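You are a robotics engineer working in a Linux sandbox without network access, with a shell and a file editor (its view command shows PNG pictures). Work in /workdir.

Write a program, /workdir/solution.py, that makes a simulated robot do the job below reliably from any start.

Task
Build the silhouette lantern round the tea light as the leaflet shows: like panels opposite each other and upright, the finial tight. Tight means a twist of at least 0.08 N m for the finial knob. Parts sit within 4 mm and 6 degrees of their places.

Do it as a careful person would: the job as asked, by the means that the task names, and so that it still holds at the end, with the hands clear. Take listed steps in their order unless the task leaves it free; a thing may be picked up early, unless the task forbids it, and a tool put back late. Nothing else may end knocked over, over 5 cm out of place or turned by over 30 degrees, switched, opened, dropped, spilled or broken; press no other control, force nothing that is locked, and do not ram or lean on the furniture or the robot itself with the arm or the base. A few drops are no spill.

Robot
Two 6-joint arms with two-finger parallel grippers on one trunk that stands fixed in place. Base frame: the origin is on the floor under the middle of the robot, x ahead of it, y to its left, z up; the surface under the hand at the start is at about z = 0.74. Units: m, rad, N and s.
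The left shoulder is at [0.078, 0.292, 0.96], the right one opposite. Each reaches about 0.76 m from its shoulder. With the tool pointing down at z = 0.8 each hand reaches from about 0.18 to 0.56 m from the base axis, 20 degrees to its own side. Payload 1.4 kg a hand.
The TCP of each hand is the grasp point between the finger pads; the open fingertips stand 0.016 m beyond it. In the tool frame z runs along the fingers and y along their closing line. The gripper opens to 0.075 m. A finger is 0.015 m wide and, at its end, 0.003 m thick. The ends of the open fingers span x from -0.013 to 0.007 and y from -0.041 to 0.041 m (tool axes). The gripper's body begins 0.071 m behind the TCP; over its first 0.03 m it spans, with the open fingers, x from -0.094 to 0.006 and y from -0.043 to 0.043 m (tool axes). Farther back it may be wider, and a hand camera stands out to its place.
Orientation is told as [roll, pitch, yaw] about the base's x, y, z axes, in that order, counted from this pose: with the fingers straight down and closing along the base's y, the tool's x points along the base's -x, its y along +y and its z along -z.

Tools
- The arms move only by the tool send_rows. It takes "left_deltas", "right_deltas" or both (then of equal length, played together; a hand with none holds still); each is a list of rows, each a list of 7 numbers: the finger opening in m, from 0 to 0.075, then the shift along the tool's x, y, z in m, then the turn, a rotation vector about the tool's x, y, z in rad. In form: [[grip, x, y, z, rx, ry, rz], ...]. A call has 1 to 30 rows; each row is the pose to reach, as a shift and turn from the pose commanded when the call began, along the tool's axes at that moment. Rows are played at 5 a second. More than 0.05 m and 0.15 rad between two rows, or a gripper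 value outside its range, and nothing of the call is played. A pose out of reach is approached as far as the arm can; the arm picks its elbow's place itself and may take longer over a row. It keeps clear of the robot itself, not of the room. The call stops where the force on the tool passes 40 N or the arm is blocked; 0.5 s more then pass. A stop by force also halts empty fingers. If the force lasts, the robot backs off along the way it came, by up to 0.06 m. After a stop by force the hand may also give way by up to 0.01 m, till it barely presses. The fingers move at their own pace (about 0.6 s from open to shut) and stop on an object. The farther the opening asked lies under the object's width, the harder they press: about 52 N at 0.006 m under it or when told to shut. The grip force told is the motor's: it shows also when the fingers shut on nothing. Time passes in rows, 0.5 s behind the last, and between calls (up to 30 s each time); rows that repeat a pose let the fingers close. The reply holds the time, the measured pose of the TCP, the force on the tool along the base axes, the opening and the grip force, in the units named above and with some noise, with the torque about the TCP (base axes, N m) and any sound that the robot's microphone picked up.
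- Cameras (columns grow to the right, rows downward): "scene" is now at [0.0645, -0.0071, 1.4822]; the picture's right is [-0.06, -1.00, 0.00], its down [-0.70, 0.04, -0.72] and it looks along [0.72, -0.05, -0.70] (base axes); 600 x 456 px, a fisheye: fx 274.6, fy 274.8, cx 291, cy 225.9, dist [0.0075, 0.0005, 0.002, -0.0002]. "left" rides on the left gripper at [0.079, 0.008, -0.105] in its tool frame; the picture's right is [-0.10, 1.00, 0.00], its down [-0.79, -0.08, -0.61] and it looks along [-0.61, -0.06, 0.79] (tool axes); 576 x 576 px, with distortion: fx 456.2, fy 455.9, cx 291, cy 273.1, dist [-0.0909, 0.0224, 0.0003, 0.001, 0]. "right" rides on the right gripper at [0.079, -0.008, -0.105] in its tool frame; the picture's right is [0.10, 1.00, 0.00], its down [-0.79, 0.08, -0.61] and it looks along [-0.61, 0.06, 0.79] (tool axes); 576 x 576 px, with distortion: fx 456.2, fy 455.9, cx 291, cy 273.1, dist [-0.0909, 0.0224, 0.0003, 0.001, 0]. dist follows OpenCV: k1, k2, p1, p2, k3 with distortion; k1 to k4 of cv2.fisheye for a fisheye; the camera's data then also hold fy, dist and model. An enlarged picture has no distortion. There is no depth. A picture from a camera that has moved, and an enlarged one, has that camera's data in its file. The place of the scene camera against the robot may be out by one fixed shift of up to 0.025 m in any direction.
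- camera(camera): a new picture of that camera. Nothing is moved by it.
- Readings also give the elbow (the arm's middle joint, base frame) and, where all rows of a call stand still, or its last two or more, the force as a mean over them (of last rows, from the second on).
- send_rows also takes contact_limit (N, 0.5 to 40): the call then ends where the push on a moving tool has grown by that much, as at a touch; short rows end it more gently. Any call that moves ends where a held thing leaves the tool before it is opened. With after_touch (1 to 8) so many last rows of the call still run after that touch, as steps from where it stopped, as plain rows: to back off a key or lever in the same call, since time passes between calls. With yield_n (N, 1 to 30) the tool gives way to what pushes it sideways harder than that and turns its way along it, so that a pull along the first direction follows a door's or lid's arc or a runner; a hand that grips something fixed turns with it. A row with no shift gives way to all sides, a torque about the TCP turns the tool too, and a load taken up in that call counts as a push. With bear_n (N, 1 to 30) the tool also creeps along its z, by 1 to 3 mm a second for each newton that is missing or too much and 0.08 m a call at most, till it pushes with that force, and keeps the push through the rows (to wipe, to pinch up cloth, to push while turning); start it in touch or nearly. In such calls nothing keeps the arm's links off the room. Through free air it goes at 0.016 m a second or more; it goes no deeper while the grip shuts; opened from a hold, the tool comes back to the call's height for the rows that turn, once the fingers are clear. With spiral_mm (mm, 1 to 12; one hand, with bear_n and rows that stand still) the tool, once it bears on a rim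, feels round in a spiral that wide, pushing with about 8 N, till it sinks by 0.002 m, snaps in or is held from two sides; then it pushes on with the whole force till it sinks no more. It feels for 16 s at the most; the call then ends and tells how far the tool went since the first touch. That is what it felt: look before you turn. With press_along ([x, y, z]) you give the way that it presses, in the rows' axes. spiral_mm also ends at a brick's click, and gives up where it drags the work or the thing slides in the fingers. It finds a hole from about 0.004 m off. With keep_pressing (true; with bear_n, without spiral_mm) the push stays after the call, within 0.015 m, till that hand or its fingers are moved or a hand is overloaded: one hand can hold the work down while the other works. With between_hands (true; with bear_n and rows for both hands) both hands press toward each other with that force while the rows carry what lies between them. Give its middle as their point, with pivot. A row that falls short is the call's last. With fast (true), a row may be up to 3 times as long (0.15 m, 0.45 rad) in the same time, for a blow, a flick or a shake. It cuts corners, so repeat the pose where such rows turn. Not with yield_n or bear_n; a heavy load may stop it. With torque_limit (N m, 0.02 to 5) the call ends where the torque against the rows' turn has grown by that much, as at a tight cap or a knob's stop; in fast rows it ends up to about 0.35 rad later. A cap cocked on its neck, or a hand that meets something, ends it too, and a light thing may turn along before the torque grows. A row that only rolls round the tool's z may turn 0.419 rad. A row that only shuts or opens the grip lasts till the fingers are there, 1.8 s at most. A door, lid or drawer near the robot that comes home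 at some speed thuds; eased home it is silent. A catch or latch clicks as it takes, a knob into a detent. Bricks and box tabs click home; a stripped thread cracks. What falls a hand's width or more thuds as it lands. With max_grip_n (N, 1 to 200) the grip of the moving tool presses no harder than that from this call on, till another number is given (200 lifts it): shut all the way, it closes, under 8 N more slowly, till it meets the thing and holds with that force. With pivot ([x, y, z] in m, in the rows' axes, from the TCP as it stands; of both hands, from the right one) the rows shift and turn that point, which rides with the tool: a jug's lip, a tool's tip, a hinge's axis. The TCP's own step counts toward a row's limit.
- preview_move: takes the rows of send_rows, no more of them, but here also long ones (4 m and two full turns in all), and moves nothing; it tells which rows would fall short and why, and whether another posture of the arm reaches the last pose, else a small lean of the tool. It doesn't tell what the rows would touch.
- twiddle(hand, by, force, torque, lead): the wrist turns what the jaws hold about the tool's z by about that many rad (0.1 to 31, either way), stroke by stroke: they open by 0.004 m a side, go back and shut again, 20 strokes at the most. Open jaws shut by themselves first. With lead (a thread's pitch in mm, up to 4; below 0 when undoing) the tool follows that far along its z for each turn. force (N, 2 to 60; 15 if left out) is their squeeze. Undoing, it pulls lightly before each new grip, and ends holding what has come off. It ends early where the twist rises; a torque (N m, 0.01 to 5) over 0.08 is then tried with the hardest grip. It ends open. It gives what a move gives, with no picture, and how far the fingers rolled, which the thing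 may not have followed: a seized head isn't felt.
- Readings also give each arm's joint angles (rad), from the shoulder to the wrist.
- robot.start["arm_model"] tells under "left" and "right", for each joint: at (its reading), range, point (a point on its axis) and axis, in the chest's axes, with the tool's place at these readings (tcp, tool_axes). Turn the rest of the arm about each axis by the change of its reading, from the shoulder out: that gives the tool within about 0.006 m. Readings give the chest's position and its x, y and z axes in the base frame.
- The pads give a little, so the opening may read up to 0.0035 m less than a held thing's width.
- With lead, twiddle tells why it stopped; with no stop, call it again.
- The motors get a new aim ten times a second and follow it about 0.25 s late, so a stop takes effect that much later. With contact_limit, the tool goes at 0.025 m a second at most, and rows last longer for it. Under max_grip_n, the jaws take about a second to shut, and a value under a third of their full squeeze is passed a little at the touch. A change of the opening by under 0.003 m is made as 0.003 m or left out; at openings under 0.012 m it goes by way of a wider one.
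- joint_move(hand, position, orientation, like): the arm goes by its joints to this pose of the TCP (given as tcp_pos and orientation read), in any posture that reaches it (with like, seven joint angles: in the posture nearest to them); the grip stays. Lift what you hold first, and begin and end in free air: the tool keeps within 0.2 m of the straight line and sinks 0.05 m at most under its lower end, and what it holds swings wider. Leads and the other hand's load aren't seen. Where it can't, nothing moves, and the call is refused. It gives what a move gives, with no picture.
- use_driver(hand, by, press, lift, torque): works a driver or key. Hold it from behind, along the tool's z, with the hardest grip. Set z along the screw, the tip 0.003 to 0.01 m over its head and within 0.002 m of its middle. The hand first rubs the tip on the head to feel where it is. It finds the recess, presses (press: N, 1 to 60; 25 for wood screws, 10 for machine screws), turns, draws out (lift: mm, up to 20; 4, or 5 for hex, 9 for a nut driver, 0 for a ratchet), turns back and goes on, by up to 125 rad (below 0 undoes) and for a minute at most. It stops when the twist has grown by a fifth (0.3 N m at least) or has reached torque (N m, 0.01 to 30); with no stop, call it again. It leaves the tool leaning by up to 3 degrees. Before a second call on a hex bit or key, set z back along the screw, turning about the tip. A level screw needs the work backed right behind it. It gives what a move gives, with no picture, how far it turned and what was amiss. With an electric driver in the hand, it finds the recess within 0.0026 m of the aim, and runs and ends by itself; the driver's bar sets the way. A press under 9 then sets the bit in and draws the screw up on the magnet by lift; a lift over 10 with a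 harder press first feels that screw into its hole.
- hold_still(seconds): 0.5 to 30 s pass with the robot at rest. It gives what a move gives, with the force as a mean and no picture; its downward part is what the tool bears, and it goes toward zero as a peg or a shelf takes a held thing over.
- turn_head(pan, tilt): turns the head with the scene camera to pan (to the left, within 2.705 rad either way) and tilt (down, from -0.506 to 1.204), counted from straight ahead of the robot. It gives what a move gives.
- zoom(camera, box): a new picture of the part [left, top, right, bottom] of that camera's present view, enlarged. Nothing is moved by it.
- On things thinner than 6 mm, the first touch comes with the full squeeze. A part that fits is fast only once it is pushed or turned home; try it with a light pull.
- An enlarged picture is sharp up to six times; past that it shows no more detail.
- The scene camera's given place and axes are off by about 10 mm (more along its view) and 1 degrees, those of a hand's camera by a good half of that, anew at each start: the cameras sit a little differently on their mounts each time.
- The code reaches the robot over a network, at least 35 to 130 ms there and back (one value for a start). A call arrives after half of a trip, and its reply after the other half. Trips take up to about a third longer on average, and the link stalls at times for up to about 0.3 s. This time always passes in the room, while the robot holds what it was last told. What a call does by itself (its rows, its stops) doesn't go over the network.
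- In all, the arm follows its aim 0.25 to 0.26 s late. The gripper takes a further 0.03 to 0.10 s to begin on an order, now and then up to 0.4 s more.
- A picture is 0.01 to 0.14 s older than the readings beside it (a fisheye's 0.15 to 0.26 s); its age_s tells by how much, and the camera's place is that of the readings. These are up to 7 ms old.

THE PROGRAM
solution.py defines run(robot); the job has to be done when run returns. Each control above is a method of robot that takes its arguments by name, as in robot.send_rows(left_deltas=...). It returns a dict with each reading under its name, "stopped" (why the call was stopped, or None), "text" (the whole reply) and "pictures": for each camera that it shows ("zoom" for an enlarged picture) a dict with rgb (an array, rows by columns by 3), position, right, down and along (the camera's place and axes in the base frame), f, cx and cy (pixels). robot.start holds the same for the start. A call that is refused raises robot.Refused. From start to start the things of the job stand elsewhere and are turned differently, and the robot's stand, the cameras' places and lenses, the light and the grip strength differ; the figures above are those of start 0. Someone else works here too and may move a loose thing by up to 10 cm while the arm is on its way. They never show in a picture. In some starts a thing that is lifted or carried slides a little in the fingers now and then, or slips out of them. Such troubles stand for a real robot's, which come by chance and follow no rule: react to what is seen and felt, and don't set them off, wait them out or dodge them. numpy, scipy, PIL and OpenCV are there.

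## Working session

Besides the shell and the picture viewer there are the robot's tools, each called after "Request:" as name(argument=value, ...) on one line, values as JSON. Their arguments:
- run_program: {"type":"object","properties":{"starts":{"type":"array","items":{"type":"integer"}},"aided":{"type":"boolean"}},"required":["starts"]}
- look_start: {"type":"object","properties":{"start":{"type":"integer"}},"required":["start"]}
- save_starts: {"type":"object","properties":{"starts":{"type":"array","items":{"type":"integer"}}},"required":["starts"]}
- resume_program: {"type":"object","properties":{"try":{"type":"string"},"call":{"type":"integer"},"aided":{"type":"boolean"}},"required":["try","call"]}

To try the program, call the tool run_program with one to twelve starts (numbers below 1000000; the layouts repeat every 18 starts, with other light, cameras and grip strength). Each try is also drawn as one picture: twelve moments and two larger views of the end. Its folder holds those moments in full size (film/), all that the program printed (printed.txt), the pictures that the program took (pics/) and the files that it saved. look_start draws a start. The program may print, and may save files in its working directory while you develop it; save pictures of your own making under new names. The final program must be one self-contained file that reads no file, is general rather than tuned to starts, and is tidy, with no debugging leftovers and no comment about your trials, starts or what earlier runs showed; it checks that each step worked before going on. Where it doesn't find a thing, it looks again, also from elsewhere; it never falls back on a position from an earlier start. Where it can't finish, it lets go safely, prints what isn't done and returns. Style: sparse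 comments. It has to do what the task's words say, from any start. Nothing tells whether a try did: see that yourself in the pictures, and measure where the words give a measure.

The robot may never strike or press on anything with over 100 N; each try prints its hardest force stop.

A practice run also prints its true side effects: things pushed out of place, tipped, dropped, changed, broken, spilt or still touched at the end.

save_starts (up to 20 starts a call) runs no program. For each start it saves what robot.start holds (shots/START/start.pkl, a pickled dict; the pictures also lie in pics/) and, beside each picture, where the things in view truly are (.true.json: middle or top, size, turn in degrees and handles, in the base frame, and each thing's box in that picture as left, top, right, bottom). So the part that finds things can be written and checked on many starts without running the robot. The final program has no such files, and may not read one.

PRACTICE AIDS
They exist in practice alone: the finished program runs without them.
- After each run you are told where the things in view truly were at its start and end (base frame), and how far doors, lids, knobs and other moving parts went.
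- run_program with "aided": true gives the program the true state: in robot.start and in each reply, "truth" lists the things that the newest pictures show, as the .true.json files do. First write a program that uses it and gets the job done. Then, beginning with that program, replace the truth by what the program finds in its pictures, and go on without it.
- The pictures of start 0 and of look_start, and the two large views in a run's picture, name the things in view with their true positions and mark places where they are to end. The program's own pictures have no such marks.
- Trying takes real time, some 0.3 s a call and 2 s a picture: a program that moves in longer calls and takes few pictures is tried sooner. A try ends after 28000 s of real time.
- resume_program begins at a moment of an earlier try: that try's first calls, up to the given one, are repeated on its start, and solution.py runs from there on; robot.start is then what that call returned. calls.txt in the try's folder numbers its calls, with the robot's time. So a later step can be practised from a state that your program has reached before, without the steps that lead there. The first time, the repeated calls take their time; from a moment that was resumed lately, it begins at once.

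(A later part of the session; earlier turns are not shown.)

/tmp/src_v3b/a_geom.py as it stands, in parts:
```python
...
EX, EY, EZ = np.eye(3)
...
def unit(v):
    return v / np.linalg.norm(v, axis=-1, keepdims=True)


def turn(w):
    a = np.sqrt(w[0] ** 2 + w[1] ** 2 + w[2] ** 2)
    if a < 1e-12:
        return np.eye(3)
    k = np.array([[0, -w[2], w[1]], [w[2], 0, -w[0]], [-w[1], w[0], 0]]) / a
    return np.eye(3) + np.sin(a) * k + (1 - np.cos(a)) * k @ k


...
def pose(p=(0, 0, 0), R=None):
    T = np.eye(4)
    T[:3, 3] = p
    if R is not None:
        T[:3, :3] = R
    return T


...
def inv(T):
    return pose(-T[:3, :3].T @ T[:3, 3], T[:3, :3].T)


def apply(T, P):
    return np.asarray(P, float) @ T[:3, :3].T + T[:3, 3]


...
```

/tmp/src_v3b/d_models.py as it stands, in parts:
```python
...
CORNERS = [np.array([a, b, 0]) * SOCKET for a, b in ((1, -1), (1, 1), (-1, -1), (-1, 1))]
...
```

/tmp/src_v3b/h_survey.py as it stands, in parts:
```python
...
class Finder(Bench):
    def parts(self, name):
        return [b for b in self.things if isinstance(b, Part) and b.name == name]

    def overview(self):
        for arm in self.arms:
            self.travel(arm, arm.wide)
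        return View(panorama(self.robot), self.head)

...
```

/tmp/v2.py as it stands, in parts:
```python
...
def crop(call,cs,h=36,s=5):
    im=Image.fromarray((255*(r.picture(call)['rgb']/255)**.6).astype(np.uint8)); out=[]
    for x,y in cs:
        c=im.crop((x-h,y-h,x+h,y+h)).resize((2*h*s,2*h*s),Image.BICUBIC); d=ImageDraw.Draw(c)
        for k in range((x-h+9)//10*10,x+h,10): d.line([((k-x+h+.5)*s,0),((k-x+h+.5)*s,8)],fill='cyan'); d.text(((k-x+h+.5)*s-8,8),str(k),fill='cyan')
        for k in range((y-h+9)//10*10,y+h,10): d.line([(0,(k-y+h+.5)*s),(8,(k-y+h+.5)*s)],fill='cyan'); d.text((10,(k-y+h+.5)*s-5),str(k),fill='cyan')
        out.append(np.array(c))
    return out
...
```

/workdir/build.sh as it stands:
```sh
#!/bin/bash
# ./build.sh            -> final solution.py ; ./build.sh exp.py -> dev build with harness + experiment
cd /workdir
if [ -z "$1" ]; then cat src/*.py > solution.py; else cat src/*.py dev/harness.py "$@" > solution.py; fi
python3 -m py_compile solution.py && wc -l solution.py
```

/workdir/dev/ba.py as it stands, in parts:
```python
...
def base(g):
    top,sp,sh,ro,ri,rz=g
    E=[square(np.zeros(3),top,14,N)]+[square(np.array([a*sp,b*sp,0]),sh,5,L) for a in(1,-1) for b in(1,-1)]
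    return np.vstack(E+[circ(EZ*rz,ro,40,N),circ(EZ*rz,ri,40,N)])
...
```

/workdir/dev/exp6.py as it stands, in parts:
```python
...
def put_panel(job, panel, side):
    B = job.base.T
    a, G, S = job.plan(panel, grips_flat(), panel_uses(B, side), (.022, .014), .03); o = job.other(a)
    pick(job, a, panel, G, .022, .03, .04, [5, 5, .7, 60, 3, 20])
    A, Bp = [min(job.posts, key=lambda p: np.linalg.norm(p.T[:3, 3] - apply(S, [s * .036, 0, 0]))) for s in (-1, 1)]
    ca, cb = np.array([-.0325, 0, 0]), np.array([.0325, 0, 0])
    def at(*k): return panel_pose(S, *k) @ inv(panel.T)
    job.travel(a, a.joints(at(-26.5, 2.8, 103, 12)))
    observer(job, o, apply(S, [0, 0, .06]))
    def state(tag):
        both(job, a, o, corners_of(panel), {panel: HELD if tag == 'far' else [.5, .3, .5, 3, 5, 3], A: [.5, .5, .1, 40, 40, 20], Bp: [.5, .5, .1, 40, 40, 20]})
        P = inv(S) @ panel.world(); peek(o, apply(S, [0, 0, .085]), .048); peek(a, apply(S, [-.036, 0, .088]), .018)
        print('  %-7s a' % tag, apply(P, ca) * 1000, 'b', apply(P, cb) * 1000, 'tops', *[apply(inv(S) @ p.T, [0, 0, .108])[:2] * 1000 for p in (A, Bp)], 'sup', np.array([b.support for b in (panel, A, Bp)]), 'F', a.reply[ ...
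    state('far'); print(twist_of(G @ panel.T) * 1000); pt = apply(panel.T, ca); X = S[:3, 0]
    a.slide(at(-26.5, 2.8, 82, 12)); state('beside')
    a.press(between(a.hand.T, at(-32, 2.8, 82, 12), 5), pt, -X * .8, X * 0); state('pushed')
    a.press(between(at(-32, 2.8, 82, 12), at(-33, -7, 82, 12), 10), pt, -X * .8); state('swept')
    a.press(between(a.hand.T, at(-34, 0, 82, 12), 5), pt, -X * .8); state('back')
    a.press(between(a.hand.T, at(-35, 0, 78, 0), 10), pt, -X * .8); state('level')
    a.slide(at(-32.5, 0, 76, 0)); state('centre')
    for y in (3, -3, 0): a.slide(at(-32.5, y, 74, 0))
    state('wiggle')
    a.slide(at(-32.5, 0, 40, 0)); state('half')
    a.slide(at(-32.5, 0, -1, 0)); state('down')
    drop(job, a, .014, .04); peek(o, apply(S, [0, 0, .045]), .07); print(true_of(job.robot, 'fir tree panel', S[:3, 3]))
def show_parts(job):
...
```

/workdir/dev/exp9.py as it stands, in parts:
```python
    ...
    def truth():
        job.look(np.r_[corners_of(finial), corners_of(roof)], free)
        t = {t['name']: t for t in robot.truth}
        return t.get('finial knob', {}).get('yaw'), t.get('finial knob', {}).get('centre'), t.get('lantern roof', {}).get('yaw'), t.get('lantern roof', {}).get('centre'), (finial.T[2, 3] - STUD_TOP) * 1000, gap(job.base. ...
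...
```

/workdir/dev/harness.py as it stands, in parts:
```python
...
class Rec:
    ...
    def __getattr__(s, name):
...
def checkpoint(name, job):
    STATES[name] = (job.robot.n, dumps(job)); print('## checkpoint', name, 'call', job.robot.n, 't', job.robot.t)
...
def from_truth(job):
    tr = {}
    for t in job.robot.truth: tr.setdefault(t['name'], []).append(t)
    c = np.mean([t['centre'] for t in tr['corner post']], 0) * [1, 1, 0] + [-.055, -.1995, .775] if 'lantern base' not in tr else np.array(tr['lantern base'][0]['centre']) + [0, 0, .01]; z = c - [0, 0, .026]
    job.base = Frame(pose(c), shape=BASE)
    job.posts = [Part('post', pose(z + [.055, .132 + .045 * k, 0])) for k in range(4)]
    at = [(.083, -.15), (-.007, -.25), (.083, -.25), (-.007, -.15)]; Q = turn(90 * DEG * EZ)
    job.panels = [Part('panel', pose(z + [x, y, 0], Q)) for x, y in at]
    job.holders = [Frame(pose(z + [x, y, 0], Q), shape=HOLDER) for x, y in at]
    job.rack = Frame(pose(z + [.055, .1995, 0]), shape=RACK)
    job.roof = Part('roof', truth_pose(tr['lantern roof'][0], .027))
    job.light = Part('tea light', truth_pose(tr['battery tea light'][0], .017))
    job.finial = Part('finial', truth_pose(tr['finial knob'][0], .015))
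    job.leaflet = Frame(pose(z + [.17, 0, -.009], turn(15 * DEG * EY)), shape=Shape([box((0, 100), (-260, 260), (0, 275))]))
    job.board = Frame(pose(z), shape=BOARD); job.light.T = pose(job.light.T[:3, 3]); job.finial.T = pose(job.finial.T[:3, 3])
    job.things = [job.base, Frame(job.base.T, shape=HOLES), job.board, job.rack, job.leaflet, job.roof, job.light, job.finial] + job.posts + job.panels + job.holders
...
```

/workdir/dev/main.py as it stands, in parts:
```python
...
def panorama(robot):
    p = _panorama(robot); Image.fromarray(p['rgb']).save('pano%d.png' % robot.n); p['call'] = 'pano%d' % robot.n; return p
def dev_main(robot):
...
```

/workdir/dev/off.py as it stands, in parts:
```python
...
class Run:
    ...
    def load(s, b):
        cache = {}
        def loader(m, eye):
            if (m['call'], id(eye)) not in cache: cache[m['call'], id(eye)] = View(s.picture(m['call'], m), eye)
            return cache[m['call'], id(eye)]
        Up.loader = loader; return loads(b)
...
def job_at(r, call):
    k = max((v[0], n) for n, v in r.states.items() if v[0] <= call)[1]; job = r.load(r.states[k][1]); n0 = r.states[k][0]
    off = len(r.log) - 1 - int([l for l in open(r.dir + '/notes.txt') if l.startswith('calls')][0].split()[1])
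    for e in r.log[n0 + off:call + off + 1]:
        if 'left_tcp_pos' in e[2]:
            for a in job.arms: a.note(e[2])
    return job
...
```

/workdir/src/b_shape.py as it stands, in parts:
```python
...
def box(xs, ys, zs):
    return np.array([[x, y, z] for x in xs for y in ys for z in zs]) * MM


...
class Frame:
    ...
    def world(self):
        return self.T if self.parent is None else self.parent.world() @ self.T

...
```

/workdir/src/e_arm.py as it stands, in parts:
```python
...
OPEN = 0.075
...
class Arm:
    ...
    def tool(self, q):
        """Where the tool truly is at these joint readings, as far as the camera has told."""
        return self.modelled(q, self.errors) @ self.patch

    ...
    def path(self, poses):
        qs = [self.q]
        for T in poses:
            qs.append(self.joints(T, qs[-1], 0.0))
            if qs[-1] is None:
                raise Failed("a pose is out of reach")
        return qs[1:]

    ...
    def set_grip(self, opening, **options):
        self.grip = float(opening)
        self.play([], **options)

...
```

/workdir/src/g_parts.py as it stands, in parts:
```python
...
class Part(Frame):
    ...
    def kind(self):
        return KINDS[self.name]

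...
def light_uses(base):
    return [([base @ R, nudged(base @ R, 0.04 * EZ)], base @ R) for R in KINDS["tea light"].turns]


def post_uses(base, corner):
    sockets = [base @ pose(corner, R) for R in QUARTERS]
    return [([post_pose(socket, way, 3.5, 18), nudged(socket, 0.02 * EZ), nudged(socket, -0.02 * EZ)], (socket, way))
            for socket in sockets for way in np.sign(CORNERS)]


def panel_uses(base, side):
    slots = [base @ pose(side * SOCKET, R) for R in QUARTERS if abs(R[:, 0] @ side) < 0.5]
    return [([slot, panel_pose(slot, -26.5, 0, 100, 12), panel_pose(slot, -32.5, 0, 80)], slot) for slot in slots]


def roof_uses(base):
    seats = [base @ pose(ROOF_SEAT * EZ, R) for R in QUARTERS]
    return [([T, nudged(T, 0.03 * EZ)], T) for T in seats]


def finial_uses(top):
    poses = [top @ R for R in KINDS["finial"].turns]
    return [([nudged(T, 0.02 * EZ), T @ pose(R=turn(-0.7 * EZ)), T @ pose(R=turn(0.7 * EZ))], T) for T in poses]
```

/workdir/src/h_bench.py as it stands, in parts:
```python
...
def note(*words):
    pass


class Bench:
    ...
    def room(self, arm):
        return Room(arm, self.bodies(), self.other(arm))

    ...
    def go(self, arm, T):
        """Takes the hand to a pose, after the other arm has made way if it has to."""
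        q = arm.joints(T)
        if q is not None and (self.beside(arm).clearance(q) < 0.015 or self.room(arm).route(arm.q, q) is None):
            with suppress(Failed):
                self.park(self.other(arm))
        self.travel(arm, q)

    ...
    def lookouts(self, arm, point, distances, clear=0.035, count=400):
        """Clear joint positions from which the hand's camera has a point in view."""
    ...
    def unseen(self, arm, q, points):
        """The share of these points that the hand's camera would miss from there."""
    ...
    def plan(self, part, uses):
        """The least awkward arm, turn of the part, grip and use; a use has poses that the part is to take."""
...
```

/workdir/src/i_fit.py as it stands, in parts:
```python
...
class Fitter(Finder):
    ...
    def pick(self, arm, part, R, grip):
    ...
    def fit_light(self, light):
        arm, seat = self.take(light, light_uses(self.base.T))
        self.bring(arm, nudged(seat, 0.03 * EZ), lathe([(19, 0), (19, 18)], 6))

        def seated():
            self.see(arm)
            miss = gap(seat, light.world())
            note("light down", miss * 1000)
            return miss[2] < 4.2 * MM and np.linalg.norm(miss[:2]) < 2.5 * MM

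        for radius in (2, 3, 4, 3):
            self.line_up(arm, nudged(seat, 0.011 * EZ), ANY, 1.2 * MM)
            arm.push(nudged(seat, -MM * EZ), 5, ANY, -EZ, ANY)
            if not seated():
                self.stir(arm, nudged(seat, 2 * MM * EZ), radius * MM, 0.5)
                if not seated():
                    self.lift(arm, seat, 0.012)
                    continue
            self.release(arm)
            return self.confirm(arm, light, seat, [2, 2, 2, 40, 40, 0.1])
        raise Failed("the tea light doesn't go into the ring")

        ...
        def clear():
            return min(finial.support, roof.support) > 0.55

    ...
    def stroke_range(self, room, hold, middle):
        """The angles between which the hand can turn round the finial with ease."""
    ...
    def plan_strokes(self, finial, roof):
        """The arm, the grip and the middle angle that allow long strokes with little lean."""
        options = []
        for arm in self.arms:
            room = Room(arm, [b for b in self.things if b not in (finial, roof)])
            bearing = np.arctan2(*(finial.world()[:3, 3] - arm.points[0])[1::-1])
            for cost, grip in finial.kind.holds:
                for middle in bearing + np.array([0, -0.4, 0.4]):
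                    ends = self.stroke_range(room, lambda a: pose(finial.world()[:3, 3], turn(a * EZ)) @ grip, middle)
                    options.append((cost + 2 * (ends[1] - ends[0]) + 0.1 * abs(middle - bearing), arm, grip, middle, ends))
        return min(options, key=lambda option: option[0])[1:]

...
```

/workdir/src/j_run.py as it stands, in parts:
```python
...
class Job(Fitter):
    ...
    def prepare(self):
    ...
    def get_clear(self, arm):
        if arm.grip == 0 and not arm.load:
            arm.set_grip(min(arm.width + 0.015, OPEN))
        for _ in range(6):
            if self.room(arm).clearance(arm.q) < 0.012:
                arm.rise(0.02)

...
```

```bash
cd /workdir && python3 - <<'E'
import sys; sys.path.insert(0,'/workdir')
from dev.ed import *
p='src/i_fit.py'
cut(p,'''                for middle in bearing + np.array([0, -0.4, 0.4]):''','''        return min(options''','''                def hold(angle, height=0):
                    return pose(finial.world()[:3, 3] + height * EZ, turn(angle * EZ)) @ grip

                for middle in bearing + np.array([0, -0.4, 0.4]):
                    ends = self.stroke_range(room, hold, middle)
                    trouble = room.trouble(hold(middle, 0.04), finial.kind.wide) + 0.1 * abs(middle - bearing)
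                    options.append((cost + trouble + 2 * (ends[1] - ends[0]), arm, grip, middle, ends))
''')
E
cat > dev/drop.py <<'E'

# dev only: makes the fingers let go in the middle of a call, as a slip would
DROP = []
_play = Arm.play
def _dropping_play(s, aims, rest=1, **options):
    if DROP and s.load and len(aims) > 1:
        DROP[0][0] -= 1
        if DROP[0][0] < 0 and DROP[0][2] in (None, s.load.name):
            _, share, _ = DROP.pop(0); r = s.robot; send = r.__getattr__('send_rows'); width = s.load.kind.width
            def fake(**k):
                key = s.name + '_deltas'; rows = [list(x) for x in k[key]]; n = min(int(share * len(rows)), len(rows) - 1)
                rows = rows[:n + 3]
                for x in rows[n:]: x[0] = width + 0.008
                del r.send_rows; send(**{key: rows}); note('DROPPED', s.load.name, n, len(k[key]))
                send(**{key: [[width + 0.008] + [0] * 6] * 3})
                return dict(send(**{key: [[0] * 7] * 8}), stopped='the held thing left the tool')
            r.send_rows = fake
    return _play(s, aims, rest, **options)
Arm.play = _dropping_play
E
cat > dev/exp12.py <<'E'

_panorama = panorama
def panorama(robot):
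    p = _panorama(robot); Image.fromarray(p['rgb']).save('pano%d.png' % robot.n); p['call'] = 'pano%d' % robot.n; return p
def dev_main(robot):
    job = Job(robot); job.prepare(); B = job.base.T
    rng = np.random.default_rng(int(robot.start['left_tcp_pos'][0] * 1e4))
    for name in ('post', 'post', 'panel', 'panel', 'tea light', 'finial', 'roof'):
        try:
            part = job.parts(name)[rng.integers(len(job.parts(name)))]
            uses = {'tea light': lambda: light_uses(B), 'post': lambda: post_uses(B, CORNERS[rng.integers(4)]), 'panel': lambda: panel_uses(B, [EX, -EX, EY, -EY][rng.integers(4)]),
                    'roof': lambda: roof_uses(B), 'finial': lambda: finial_uses(B @ pose(.136 * EZ))}[name]()
            arm, R, grip, (poses, pl) = job.plan(part, uses)
            job.pick(arm, part, R, grip)
            DROP.append([0, rng.uniform(0, 0.8), None])
            job.go(arm, max(poses, key=lambda P: P[2, 3]) @ inv(part.T))
        except Failed as e:
            note('TROUBLE', str(e)); DROP.clear()
        job.things.remove(part)
        for arm in job.arms: job.get_clear(arm)
    view = job.overview(); truth = {}
    for t in robot.start['truth'] + sum([x for x in robot.truths[:10]], []): truth.setdefault(t['name'], t)
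    shift = B[:3, 3] - truth['lantern base']['centre'] - [0, 0, .01]
    seen = []
    for t in sum(robot.truths[-9:], []):
        if t['name'] in ('corner post', 'fir tree panel', 'butterfly panel', 'battery tea light', 'finial knob', 'lantern roof') and not any(u['name'] == t['name'] and np.linalg.norm(np.subtract(u['centre'], t['centre'])) < .003 for u in seen): seen.append(t)
    checkpoint('end', job); shots = []
    for t in seen:
        point = t['centre'] + shift
        if min([np.linalg.norm(p.T[:2, 3] - point[:2]) for p in job.things if isinstance(p, Part)]) < .006 and t['tilt'] < 12: continue
        note(t['name'], (point - B[:3, 3]) * 1000, t['yaw'], t['tilt'])
        arm = job.arms[int(point[1] < 0)]; patch = point + box((-55, 55), (-55, 55), (-5, 15)); ways = []; eyes = []
        for k in range(2):
            def fault(q):
                way = unit(point - apply(arm.tool(q), arm.eye.T[:3, 3]))
                return job.unseen(arm, q, patch) + 0.5 * abs(way[2] + 0.75) + sum(max(0, way @ w - 0.6) for w in ways)
            try:
                q = min(job.lookouts(arm, point, (0.23, 0.32)), key=fault); arm.set_grip(OPEN) if arm.grip < OPEN else 0
                job.go(arm, arm.tool(q)); ways.append(unit(point - arm.eye.world()[:3, 3]))
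                v = arm.view(patch, 0.01); eyes.append((v.meta['call'], arm.eye.world(), arm.hand.T, arm.hand.shape.made))
            except (Failed, ValueError) as e: note('TROUBLE', str(e))
        shots.append((t, point, eyes))
    pickle.dump(dict(view=view.meta, shots=shots, shift=shift, seen=seen), open('drops.pkl', 'wb'))
E
./build.sh dev/drop.py dev/exp12.py
```

```text
2210 solution.py
```

Request:
run_program(starts=[100,101,102,103,104,105,106,107], aided=true)

```text
start 100: the program ran to its end; ended at 384 s after 182 calls; force stops 0; side effects: none; picture: runs/028_start100/film.png
truly, at the start (base frame, m): battery tea light middle [0.339, 0.11, 0.766], turned -162.0 degrees; corner post middle [0.527, 0.198, 0.803], turned -90.0 degrees; corner post middle [0.527, 0.153, 0.803], turned -90.0 degrees; corner post middle [0.527, 0.108, 0.803], turned -90.0 degrees; corner post middle [0.527, 0.063, 0.803], turned -90.0 degrees; fir tree panel middle [0.555, -0.22, 0.792], turned -90.0 degrees; butterfly panel middle [0.555, -0.32, 0.792], turned -90.0 degrees; fir tree panel middle [0.465, -0.32, 0.792], turned -90.0 degrees; butterfly panel middle [0.465, -0.22, 0.792], turned -90.0 degrees; lantern roof middle [0.392, -0.297, 0.776], turned 95.0 degrees; finial knob middle [0.58, 0.245, 0.764], turned -133.0 degrees; pendant box middle [0.472, -0.76, 0.749], turned -86.0 degrees
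truly, at the end (base frame, m): battery tea light middle [0.428, 0.034, 0.772], turned -177.0 degrees; corner post middle [0.402, 0.045, 0.755], turned -55.0 degrees; corner post middle [0.586, 0.123, 0.763], turned 68.0 degrees; corner post middle [0.527, 0.108, 0.803], turned -90.0 degrees; corner post middle [0.527, 0.063, 0.803], turned -90.0 degrees; fir tree panel middle [0.554, -0.22, 0.792], turned -90.0 degrees; butterfly panel middle [0.554, -0.32, 0.792], turned -90.0 degrees; fir tree panel middle [0.617, -0.127, 0.746], turned -174.0 degrees; butterfly panel middle [0.373, -0.183, 0.75], turned -62.0 degrees; lantern roof middle [0.44, -0.144, 0.794], turned 91.0 degrees; finial knob middle [0.544, 0.021, 0.764], turned -161.0 degrees; pendant box middle [0.472, -0.76, 0.749], turned -86.0 degrees
Traceback (most recent call last):
  File "solution.py", line 2105, in run
    dev_main(rec)
    ~~~~~~~~^^^^^
  File "solution.py", line 2190, in dev_main
    shift = B[:3, 3] - truth['lantern base']['centre'] - [0, 0, .01]
                       ~~~~~^^^^^^^^^^^^^^^^
KeyError: 'lantern base'

start 101: the program ran to its end; ended at 446 s after 189 calls; force stops 0; side effects: none; picture: runs/028_start101/film.png
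truly, at the start (base frame, m): battery tea light middle [0.287, 0.045, 0.766], turned 170.0 degrees; corner post middle [0.477, 0.197, 0.803], turned -90.0 degrees; corner post middle [0.477, 0.152, 0.803], turned -90.0 degrees; corner post middle [0.477, 0.107, 0.803], turned -90.0 degrees; corner post middle [0.477, 0.062, 0.803], turned -90.0 degrees; fir tree panel middle [0.505, -0.22, 0.792], turned -90.0 degrees; butterfly panel middle [0.505, -0.32, 0.792], turned -90.0 degrees; fir tree panel middle [0.415, -0.32, 0.792], turned -90.0 degrees; butterfly panel middle [0.415, -0.22, 0.792], turned -90.0 degrees; lantern roof middle [0.325, -0.348, 0.776], turned -86.0 degrees; lantern base middle [0.422, -0.07, 0.765], turned -90.0 degrees; green job board middle [0.392, -0.07, 0.756], turned -90.0 degrees; lantern leaflet middle [0.693, -0.076, 0.873], turned -85.0 degrees
truly, at the end (base frame, m): battery tea light middle [0.292, 0.043, 0.766], turned 170.0 degrees; corner post middle [0.477, 0.198, 0.803], turned -90.0 degrees; corner post middle [0.478, 0.152, 0.803], turned -90.0 degrees; corner post middle [0.477, 0.108, 0.803], turned -90.0 degrees; corner post middle [0.477, 0.063, 0.803], turned -90.0 degrees; fir tree panel middle [0.504, -0.22, 0.792], turned -90.0 degrees; butterfly panel middle [0.463, -0.32, 0.764], turned -87.0 degrees; fir tree panel middle [0.413, -0.32, 0.792], turned -90.0 degrees; butterfly panel middle [0.414, -0.22, 0.792], turned -90.0 degrees; lantern roof middle [0.325, -0.348, 0.776], turned -86.0 degrees; finial knob middle [0.508, 0.185, 0.763], turned 123.0 degrees; lantern base middle [0.422, -0.07, 0.765], turned -90.0 degrees; green job board middle [0.392, -0.07, 0.756], turned -90.0 degrees; lantern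 leaflet middle [0.693, -0.076, 0.873], turned -85.0 degrees
 185 f31 finial knob [ 86. 255. -12.] 123.0 124

start 102: the program ran to its end; ended at 448 s after 179 calls; force stops 0; side effects: lantern post2 on the floor; picture: runs/028_start102/film.png
truly, at the start (base frame, m): battery tea light middle [0.373, -0.018, 0.766], turned 40.0 degrees; corner post middle [0.527, 0.197, 0.803], turned -90.0 degrees; corner post middle [0.527, 0.152, 0.803], turned -90.0 degrees; corner post middle [0.527, 0.107, 0.803], turned -90.0 degrees; corner post middle [0.527, 0.062, 0.803], turned -90.0 degrees; fir tree panel middle [0.555, -0.22, 0.792], turned -90.0 degrees; butterfly panel middle [0.555, -0.32, 0.792], turned -90.0 degrees; fir tree panel middle [0.465, -0.32, 0.792], turned -90.0 degrees; butterfly panel middle [0.465, -0.22, 0.792], turned -90.0 degrees; lantern roof middle [0.389, -0.232, 0.776], turned -16.0 degrees; finial knob middle [0.48, 0.051, 0.764], turned -51.0 degrees; lantern base middle [0.472, -0.07, 0.765], turned -90.0 degrees; green job board middle [0.442, -0.07, 0.756], turned -90.0 degrees
truly, at the end (base frame, m): battery tea light middle [0.365, -0.038, 0.766], turned 61.0 degrees; corner post middle [0.527, 0.197, 0.803], turned -90.0 degrees; corner post middle [0.527, 0.152, 0.803], turned -90.0 degrees; corner post middle [0.173, 0.845, 0.006], turned 58.0 degrees; corner post middle [0.477, -0.27, 0.755], turned 115.0 degrees; fir tree panel middle [0.561, -0.221, 0.792], turned -90.0 degrees; butterfly panel middle [0.545, -0.257, 0.778], turned -177.0 degrees; fir tree panel middle [0.463, -0.32, 0.792], turned -90.0 degrees; butterfly panel middle [0.463, -0.22, 0.792], turned -90.0 degrees;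 lantern roof middle [0.389, -0.232, 0.776], turned -16.0 degrees; finial knob middle [0.48, 0.051, 0.764], turned -51.0 degrees; lantern base middle [0.472, -0.07, 0.765], turned -90.0 degrees; green job board middle [0.442, -0.07, 0.756], turned -90.0 degrees; lantern leaflet middle [0.734, -0.084, 0.873], turned -96.0 degrees
 174 f31 finial knob [  8. 121. -11.] -51.0 0

start 103: the program ran to its end; ended at 352 s after 167 calls; force stops 0; side effects: none; picture: runs/028_start103/film.png
truly, at the start (base frame, m): battery tea light middle [0.293, 0.006, 0.766], turned -14.0 degrees; corner post middle [0.477, 0.248, 0.803], turned -90.0 degrees; corner post middle [0.477, 0.203, 0.803], turned -90.0 degrees; corner post middle [0.477, 0.158, 0.803], turned -90.0 degrees; corner post middle [0.477, 0.113, 0.803], turned -90.0 degrees; fir tree panel middle [0.505, -0.17, 0.792], turned -90.0 degrees; butterfly panel middle [0.505, -0.27, 0.792], turned -90.0 degrees; fir tree panel middle [0.415, -0.27, 0.792], turned -90.0 degrees; butterfly panel middle [0.415, -0.17, 0.792], turned -90.0 degrees; lantern roof middle [0.317, -0.21, 0.776], turned -90.0 degrees; finial knob middle [0.431, 0.297, 0.764], turned -156.0 degrees; pendant box middle [0.422, -0.71, 0.749], turned -86.0 degrees; wax tin middle [0.512, -0.71, 0.748], turned -90.0 degrees
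truly, at the end (base frame, m): battery tea light middle [0.32, -0.01, 0.766], turned 13.0 degrees; corner post middle [0.556, 0.112, 0.746], turned -90.0 degrees; corner post middle [0.59, 0.177, 0.751], turned -106.0 degrees; corner post middle [0.477, 0.158, 0.803], turned -90.0 degrees; corner post middle [0.477, 0.113, 0.803], turned -90.0 degrees; fir tree panel middle [0.504, -0.17, 0.792], turned -90.0 degrees; butterfly panel middle [0.504, -0.27, 0.792], turned -90.0 degrees; fir tree panel middle [0.453, -0.142, 0.758], turned -163.0 degrees; butterfly panel middle [0.397, -0.082, 0.771], turned -180.0 degrees; lantern roof middle [0.317, -0.209, 0.776], turned -95.0 degrees; finial knob middle [0.474, 0.237, 0.788], turned -164.0 degrees; pendant box middle [0.422, -0.71, 0.749], turned -86.0 degrees; wax tin middle [0.512, -0.71, 0.748], turned -90.0 degrees
Traceback (most recent call last):
  File "solution.py", line 2105, in run
    dev_main(rec)
    ~~~~~~~~^^^^^
  File "solution.py", line 2190, in dev_main
    shift = B[:3, 3] - truth['lantern base']['centre'] - [0, 0, .01]
                       ~~~~~^^^^^^^^^^^^^^^^
KeyError: 'lantern base'

start 104: the program ran to its end; ended at 432 s after 181 calls; force stops 0; side effects: none; picture: runs/028_start104/film.png
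truly, at the start (base frame, m): battery tea light middle [0.258, 0.208, 0.766], turned -112.0 degrees; corner post middle [0.427, 0.247, 0.803], turned -90.0 degrees; corner post middle [0.427, 0.202, 0.803], turned -90.0 degrees; corner post middle [0.427, 0.157, 0.803], turned -90.0 degrees; corner post middle [0.427, 0.112, 0.803], turned -90.0 degrees; fir tree panel middle [0.455, -0.17, 0.792], turned -90.0 degrees; butterfly panel middle [0.455, -0.27, 0.792], turned -90.0 degrees; fir tree panel middle [0.365, -0.27, 0.792], turned -90.0 degrees; butterfly panel middle [0.365, -0.17, 0.792], turned -90.0 degrees; lantern roof middle [0.267, -0.21, 0.776], turned -90.0 degrees; finial knob middle [0.385, 0.178, 0.764], turned -88.0 degrees; lantern base middle [0.372, -0.02, 0.765], turned -90.0 degrees; green job board middle [0.342, -0.02, 0.756], turned -90.0 degrees; pendant box middle [0.372, -0.71, 0.749], turned -86.0 degrees; wax tin middle [0.462, -0.71, 0.748], turned -90.0 degrees; lantern leaflet middle [0.64, -0.038, 0.873], turned -93.0 degrees
truly, at the end (base frame, m): battery tea light middle [0.343, 0.099, 0.766], turned -85.0 degrees; corner post middle [0.533, 0.241, 0.751], turned 120.0 degrees; corner post middle [0.426, 0.203, 0.803], turned -90.0 degrees; corner post middle [0.427, 0.158, 0.803], turned -90.0 degrees; corner post middle [0.427, 0.113, 0.803], turned -90.0 degrees; fir tree panel middle [0.293, -0.029, 0.767], turned -97.0 degrees; butterfly panel middle [0.454, -0.27, 0.792], turned -90.0 degrees; fir tree panel middle [0.364, -0.27, 0.792], turned -90.0 degrees; butterfly panel middle [0.369, -0.17, 0.792], turned -90.0 degrees; lantern roof middle [0.248, -0.272, 0.776], turned -89.0 degrees; finial knob middle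 [0.385, 0.178, 0.764], turned -88.0 degrees; lantern base middle [0.372, -0.02, 0.765], turned -90.0 degrees; green job board middle [0.342, -0.02, 0.756], turned -90.0 degrees; lantern leaflet middle [0.64, -0.038, 0.873], turned -93.0 degrees
 177 f31 finial knob [ 13. 198. -11.] -88.0 0

start 105: the program ran to its end; ended at 485 s after 209 calls; force stops 0; side effects: none; picture: runs/028_start105/film.png
truly, at the start (base frame, m): battery tea light middle [0.36, 0.136, 0.766], turned 162.0 degrees; corner post middle [0.427, 0.197, 0.803], turned -90.0 degrees; corner post middle [0.427, 0.152, 0.803], turned -90.0 degrees; corner post middle [0.427, 0.107, 0.803], turned -90.0 degrees; corner post middle [0.427, 0.062, 0.803], turned -90.0 degrees; fir tree panel middle [0.455, -0.22, 0.792], turned -90.0 degrees; butterfly panel middle [0.455, -0.32, 0.792], turned -90.0 degrees; fir tree panel middle [0.365, -0.32, 0.792], turned -90.0 degrees; butterfly panel middle [0.365, -0.22, 0.792], turned -90.0 degrees; lantern roof middle [0.287, -0.234, 0.776], turned 78.0 degrees; finial knob middle [0.365, 0.08, 0.764], turned 95.0 degrees; lantern base middle [0.372, -0.07, 0.765], turned -90.0 degrees; green job board middle [0.342, -0.07, 0.756], turned -90.0 degrees; lantern leaflet middle [0.646, -0.162, 0.873], turned -99.0 degrees
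truly, at the end (base frame, m): battery tea light middle [0.255, 0.0, 0.766], turned -141.0 degrees; corner post middle [0.427, 0.197, 0.803], turned -90.0 degrees; corner post middle [0.517, 0.153, 0.752], turned 0.0 degrees; corner post middle [0.426, 0.108, 0.803], turned -90.0 degrees; corner post middle [0.427, 0.062, 0.803], turned -90.0 degrees; fir tree panel middle [0.454, -0.22, 0.792], turned -90.0 degrees; butterfly panel middle [0.47, -0.101, 0.76], turned -50.0 degrees; fir tree panel middle [0.364, -0.32, 0.792], turned -90.0 degrees; butterfly panel middle [0.405, -0.161, 0.77], turned -5.0 degrees; lantern roof middle [0.318, -0.144, 0.792], turned -4.0 degrees; finial knob middle [0.373, 0.039, 0.764], turned 90.0 degrees; lantern base middle [0.372, -0.07, 0.765], turned -90.0 degrees; green job board middle [0.342, -0.07, 0.756], turned -90.0 degrees; lantern leaflet middle [0.646, -0.162, 0.873], turned -99.0 degrees
 205 f31 finial knob [  1. 109. -11.] 90.0 0

start 106: the program ran to its end; ended at 369 s after 167 calls; force stops 0; side effects: none; picture: runs/028_start106/film.png
truly, at the start (base frame, m): battery tea light middle [0.355, 0.118, 0.766], turned -174.0 degrees; corner post middle [0.527, 0.248, 0.803], turned -90.0 degrees; corner post middle [0.527, 0.203, 0.803], turned -90.0 degrees; corner post middle [0.527, 0.158, 0.803], turned -90.0 degrees; corner post middle [0.527, 0.113, 0.803], turned -90.0 degrees; fir tree panel middle [0.555, -0.17, 0.792], turned -90.0 degrees; butterfly panel middle [0.555, -0.27, 0.792], turned -90.0 degrees; fir tree panel middle [0.465, -0.27, 0.792], turned -90.0 degrees; butterfly panel middle [0.465, -0.17, 0.792], turned -90.0 degrees; lantern roof middle [0.389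, -0.175, 0.776], turned 174.0 degrees; finial knob middle [0.394, 0.24, 0.764], turned 71.0 degrees; pendant box middle [0.472, -0.71, 0.749], turned -86.0 degrees; wax tin middle [0.562, -0.71, 0.748], turned -90.0 degrees
truly, at the end (base frame, m): battery tea light middle [0.357, 0.103, 0.766], turned 119.0 degrees; corner post middle [0.527, 0.248, 0.803], turned -90.0 degrees; corner post middle [0.467, 0.105, 0.755], turned 68.0 degrees; corner post middle [0.528, 0.071, 0.755], turned 165.0 degrees; corner post middle [0.527, 0.113, 0.803], turned -90.0 degrees; fir tree panel middle [0.553, -0.169, 0.792], turned -90.0 degrees; butterfly panel middle [0.554, -0.27, 0.792], turned -90.0 degrees; fir tree panel middle [0.464, -0.27, 0.792], turned -90.0 degrees; butterfly panel middle [0.338, -0.087, 0.75], turned 90.0 degrees; lantern roof middle [0.418, -0.186, 0.773], turned -178.0 degrees; finial knob middle [0.472, 0.064, 0.762], turned -6.0 degrees; pendant box middle [0.472, -0.71, 0.749], turned -86.0 degrees
Traceback (most recent call last):
  File "solution.py", line 2105, in run
    dev_main(rec)
    ~~~~~~~~^^^^^
  File "solution.py", line 2190, in dev_main
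    shift = B[:3, 3] - truth['lantern base']['centre'] - [0, 0, .01]
                       ~~~~~^^^^^^^^^^^^^^^^
KeyError: 'lantern base'

start 107: the program ran to its end; ended at 471 s after 200 calls; force stops 0; side effects: none; picture: runs/028_start107/film.png
truly, at the start (base frame, m): battery tea light middle [0.279, 0.329, 0.766], turned 41.0 degrees; corner post middle [0.427, 0.297, 0.803], turned -90.0 degrees; corner post middle [0.427, 0.252, 0.803], turned -90.0 degrees; corner post middle [0.427, 0.207, 0.803], turned -90.0 degrees; corner post middle [0.427, 0.162, 0.803], turned -90.0 degrees; fir tree panel middle [0.455, -0.12, 0.792], turned -90.0 degrees; butterfly panel middle [0.455, -0.22, 0.792], turned -90.0 degrees; fir tree panel middle [0.365, -0.22, 0.792], turned -90.0 degrees; butterfly panel middle [0.365, -0.12, 0.792], turned -90.0 degrees; lantern roof middle [0.291, -0.186, 0.776], turned 87.0 degrees; finial knob middle [0.232, 0.023, 0.764], turned 174.0 degrees; lantern base middle [0.372, 0.03, 0.765], turned -90.0 degrees; green job board middle [0.342, 0.03, 0.756], turned -90.0 degrees; pendant box middle [0.372, -0.66, 0.749], turned -86.0 degrees; wax tin middle [0.462, -0.66, 0.748], turned -90.0 degrees; lantern leaflet middle [0.644, -0.054, 0.873], turned -97.0 degrees
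truly, at the end (base frame, m): battery tea light middle [0.279, 0.328, 0.766], turned 41.0 degrees; corner post middle [0.427, 0.298, 0.803], turned -90.0 degrees; corner post middle [0.406, 0.063, 0.781], turned -162.0 degrees; corner post middle [0.428, 0.208, 0.803], turned -89.0 degrees; corner post middle [0.427, 0.163, 0.803], turned -90.0 degrees; fir tree panel middle [0.272, -0.033, 0.75], turned -88.0 degrees; butterfly panel middle [0.454, -0.22, 0.792], turned -90.0 degrees; fir tree panel middle [0.371, -0.22, 0.792], turned -90.0 degrees; butterfly panel middle [0.346, -0.048, 0.766], turned -180.0 degrees; lantern roof middle [0.409, -0.049, 0.773], turned -132.0 degrees; finial knob middle [0.267, 0.089, 0.764], turned 171.0 degrees; lantern base middle [0.372, 0.03, 0.765], turned -90.0 degrees; green job board middle [0.342, 0.03, 0.756], turned -90.0 degrees; lantern leaflet middle [0.644, -0.054, 0.873], turned -97.0 degrees
 196 f31 finial knob [-105.   59.  -11.] 171.0 0
```

```bash
cd /workdir && python3 - <<'E'
from PIL import Image
import glob, numpy as np
ims=[]
for d in sorted(glob.glob('runs/028_*')):
    f=sorted(glob.glob(d+'/pano*.png'),key=lambda f:int(f.split('pano')[1][:-4]))[-1]
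    a=np.array(Image.open(f).convert('RGB')).astype(float)
    g=(a[...,0]<.8*a[...,1])&(a[...,1]>24)&(a[...,2]<a[...,1])
    ys,xs=np.nonzero(g); cx,cy=int(np.median(xs)),int(np.median(ys))
    im=Image.fromarray((255*(a/255)**.65).astype(np.uint8)).crop((cx-500,cy-330,cx+500,cy+200)); ims.append(im)
for k in range(2):
    W=Image.new('RGB',(2000,1060))
    for i,im in enumerate(ims[4*k:4*k+4]): W.paste(im,(1000*(i%2),530*(i//2)))
    W.save('/tmp/d%d.png'%k)
E
```

```text
(no output)
```

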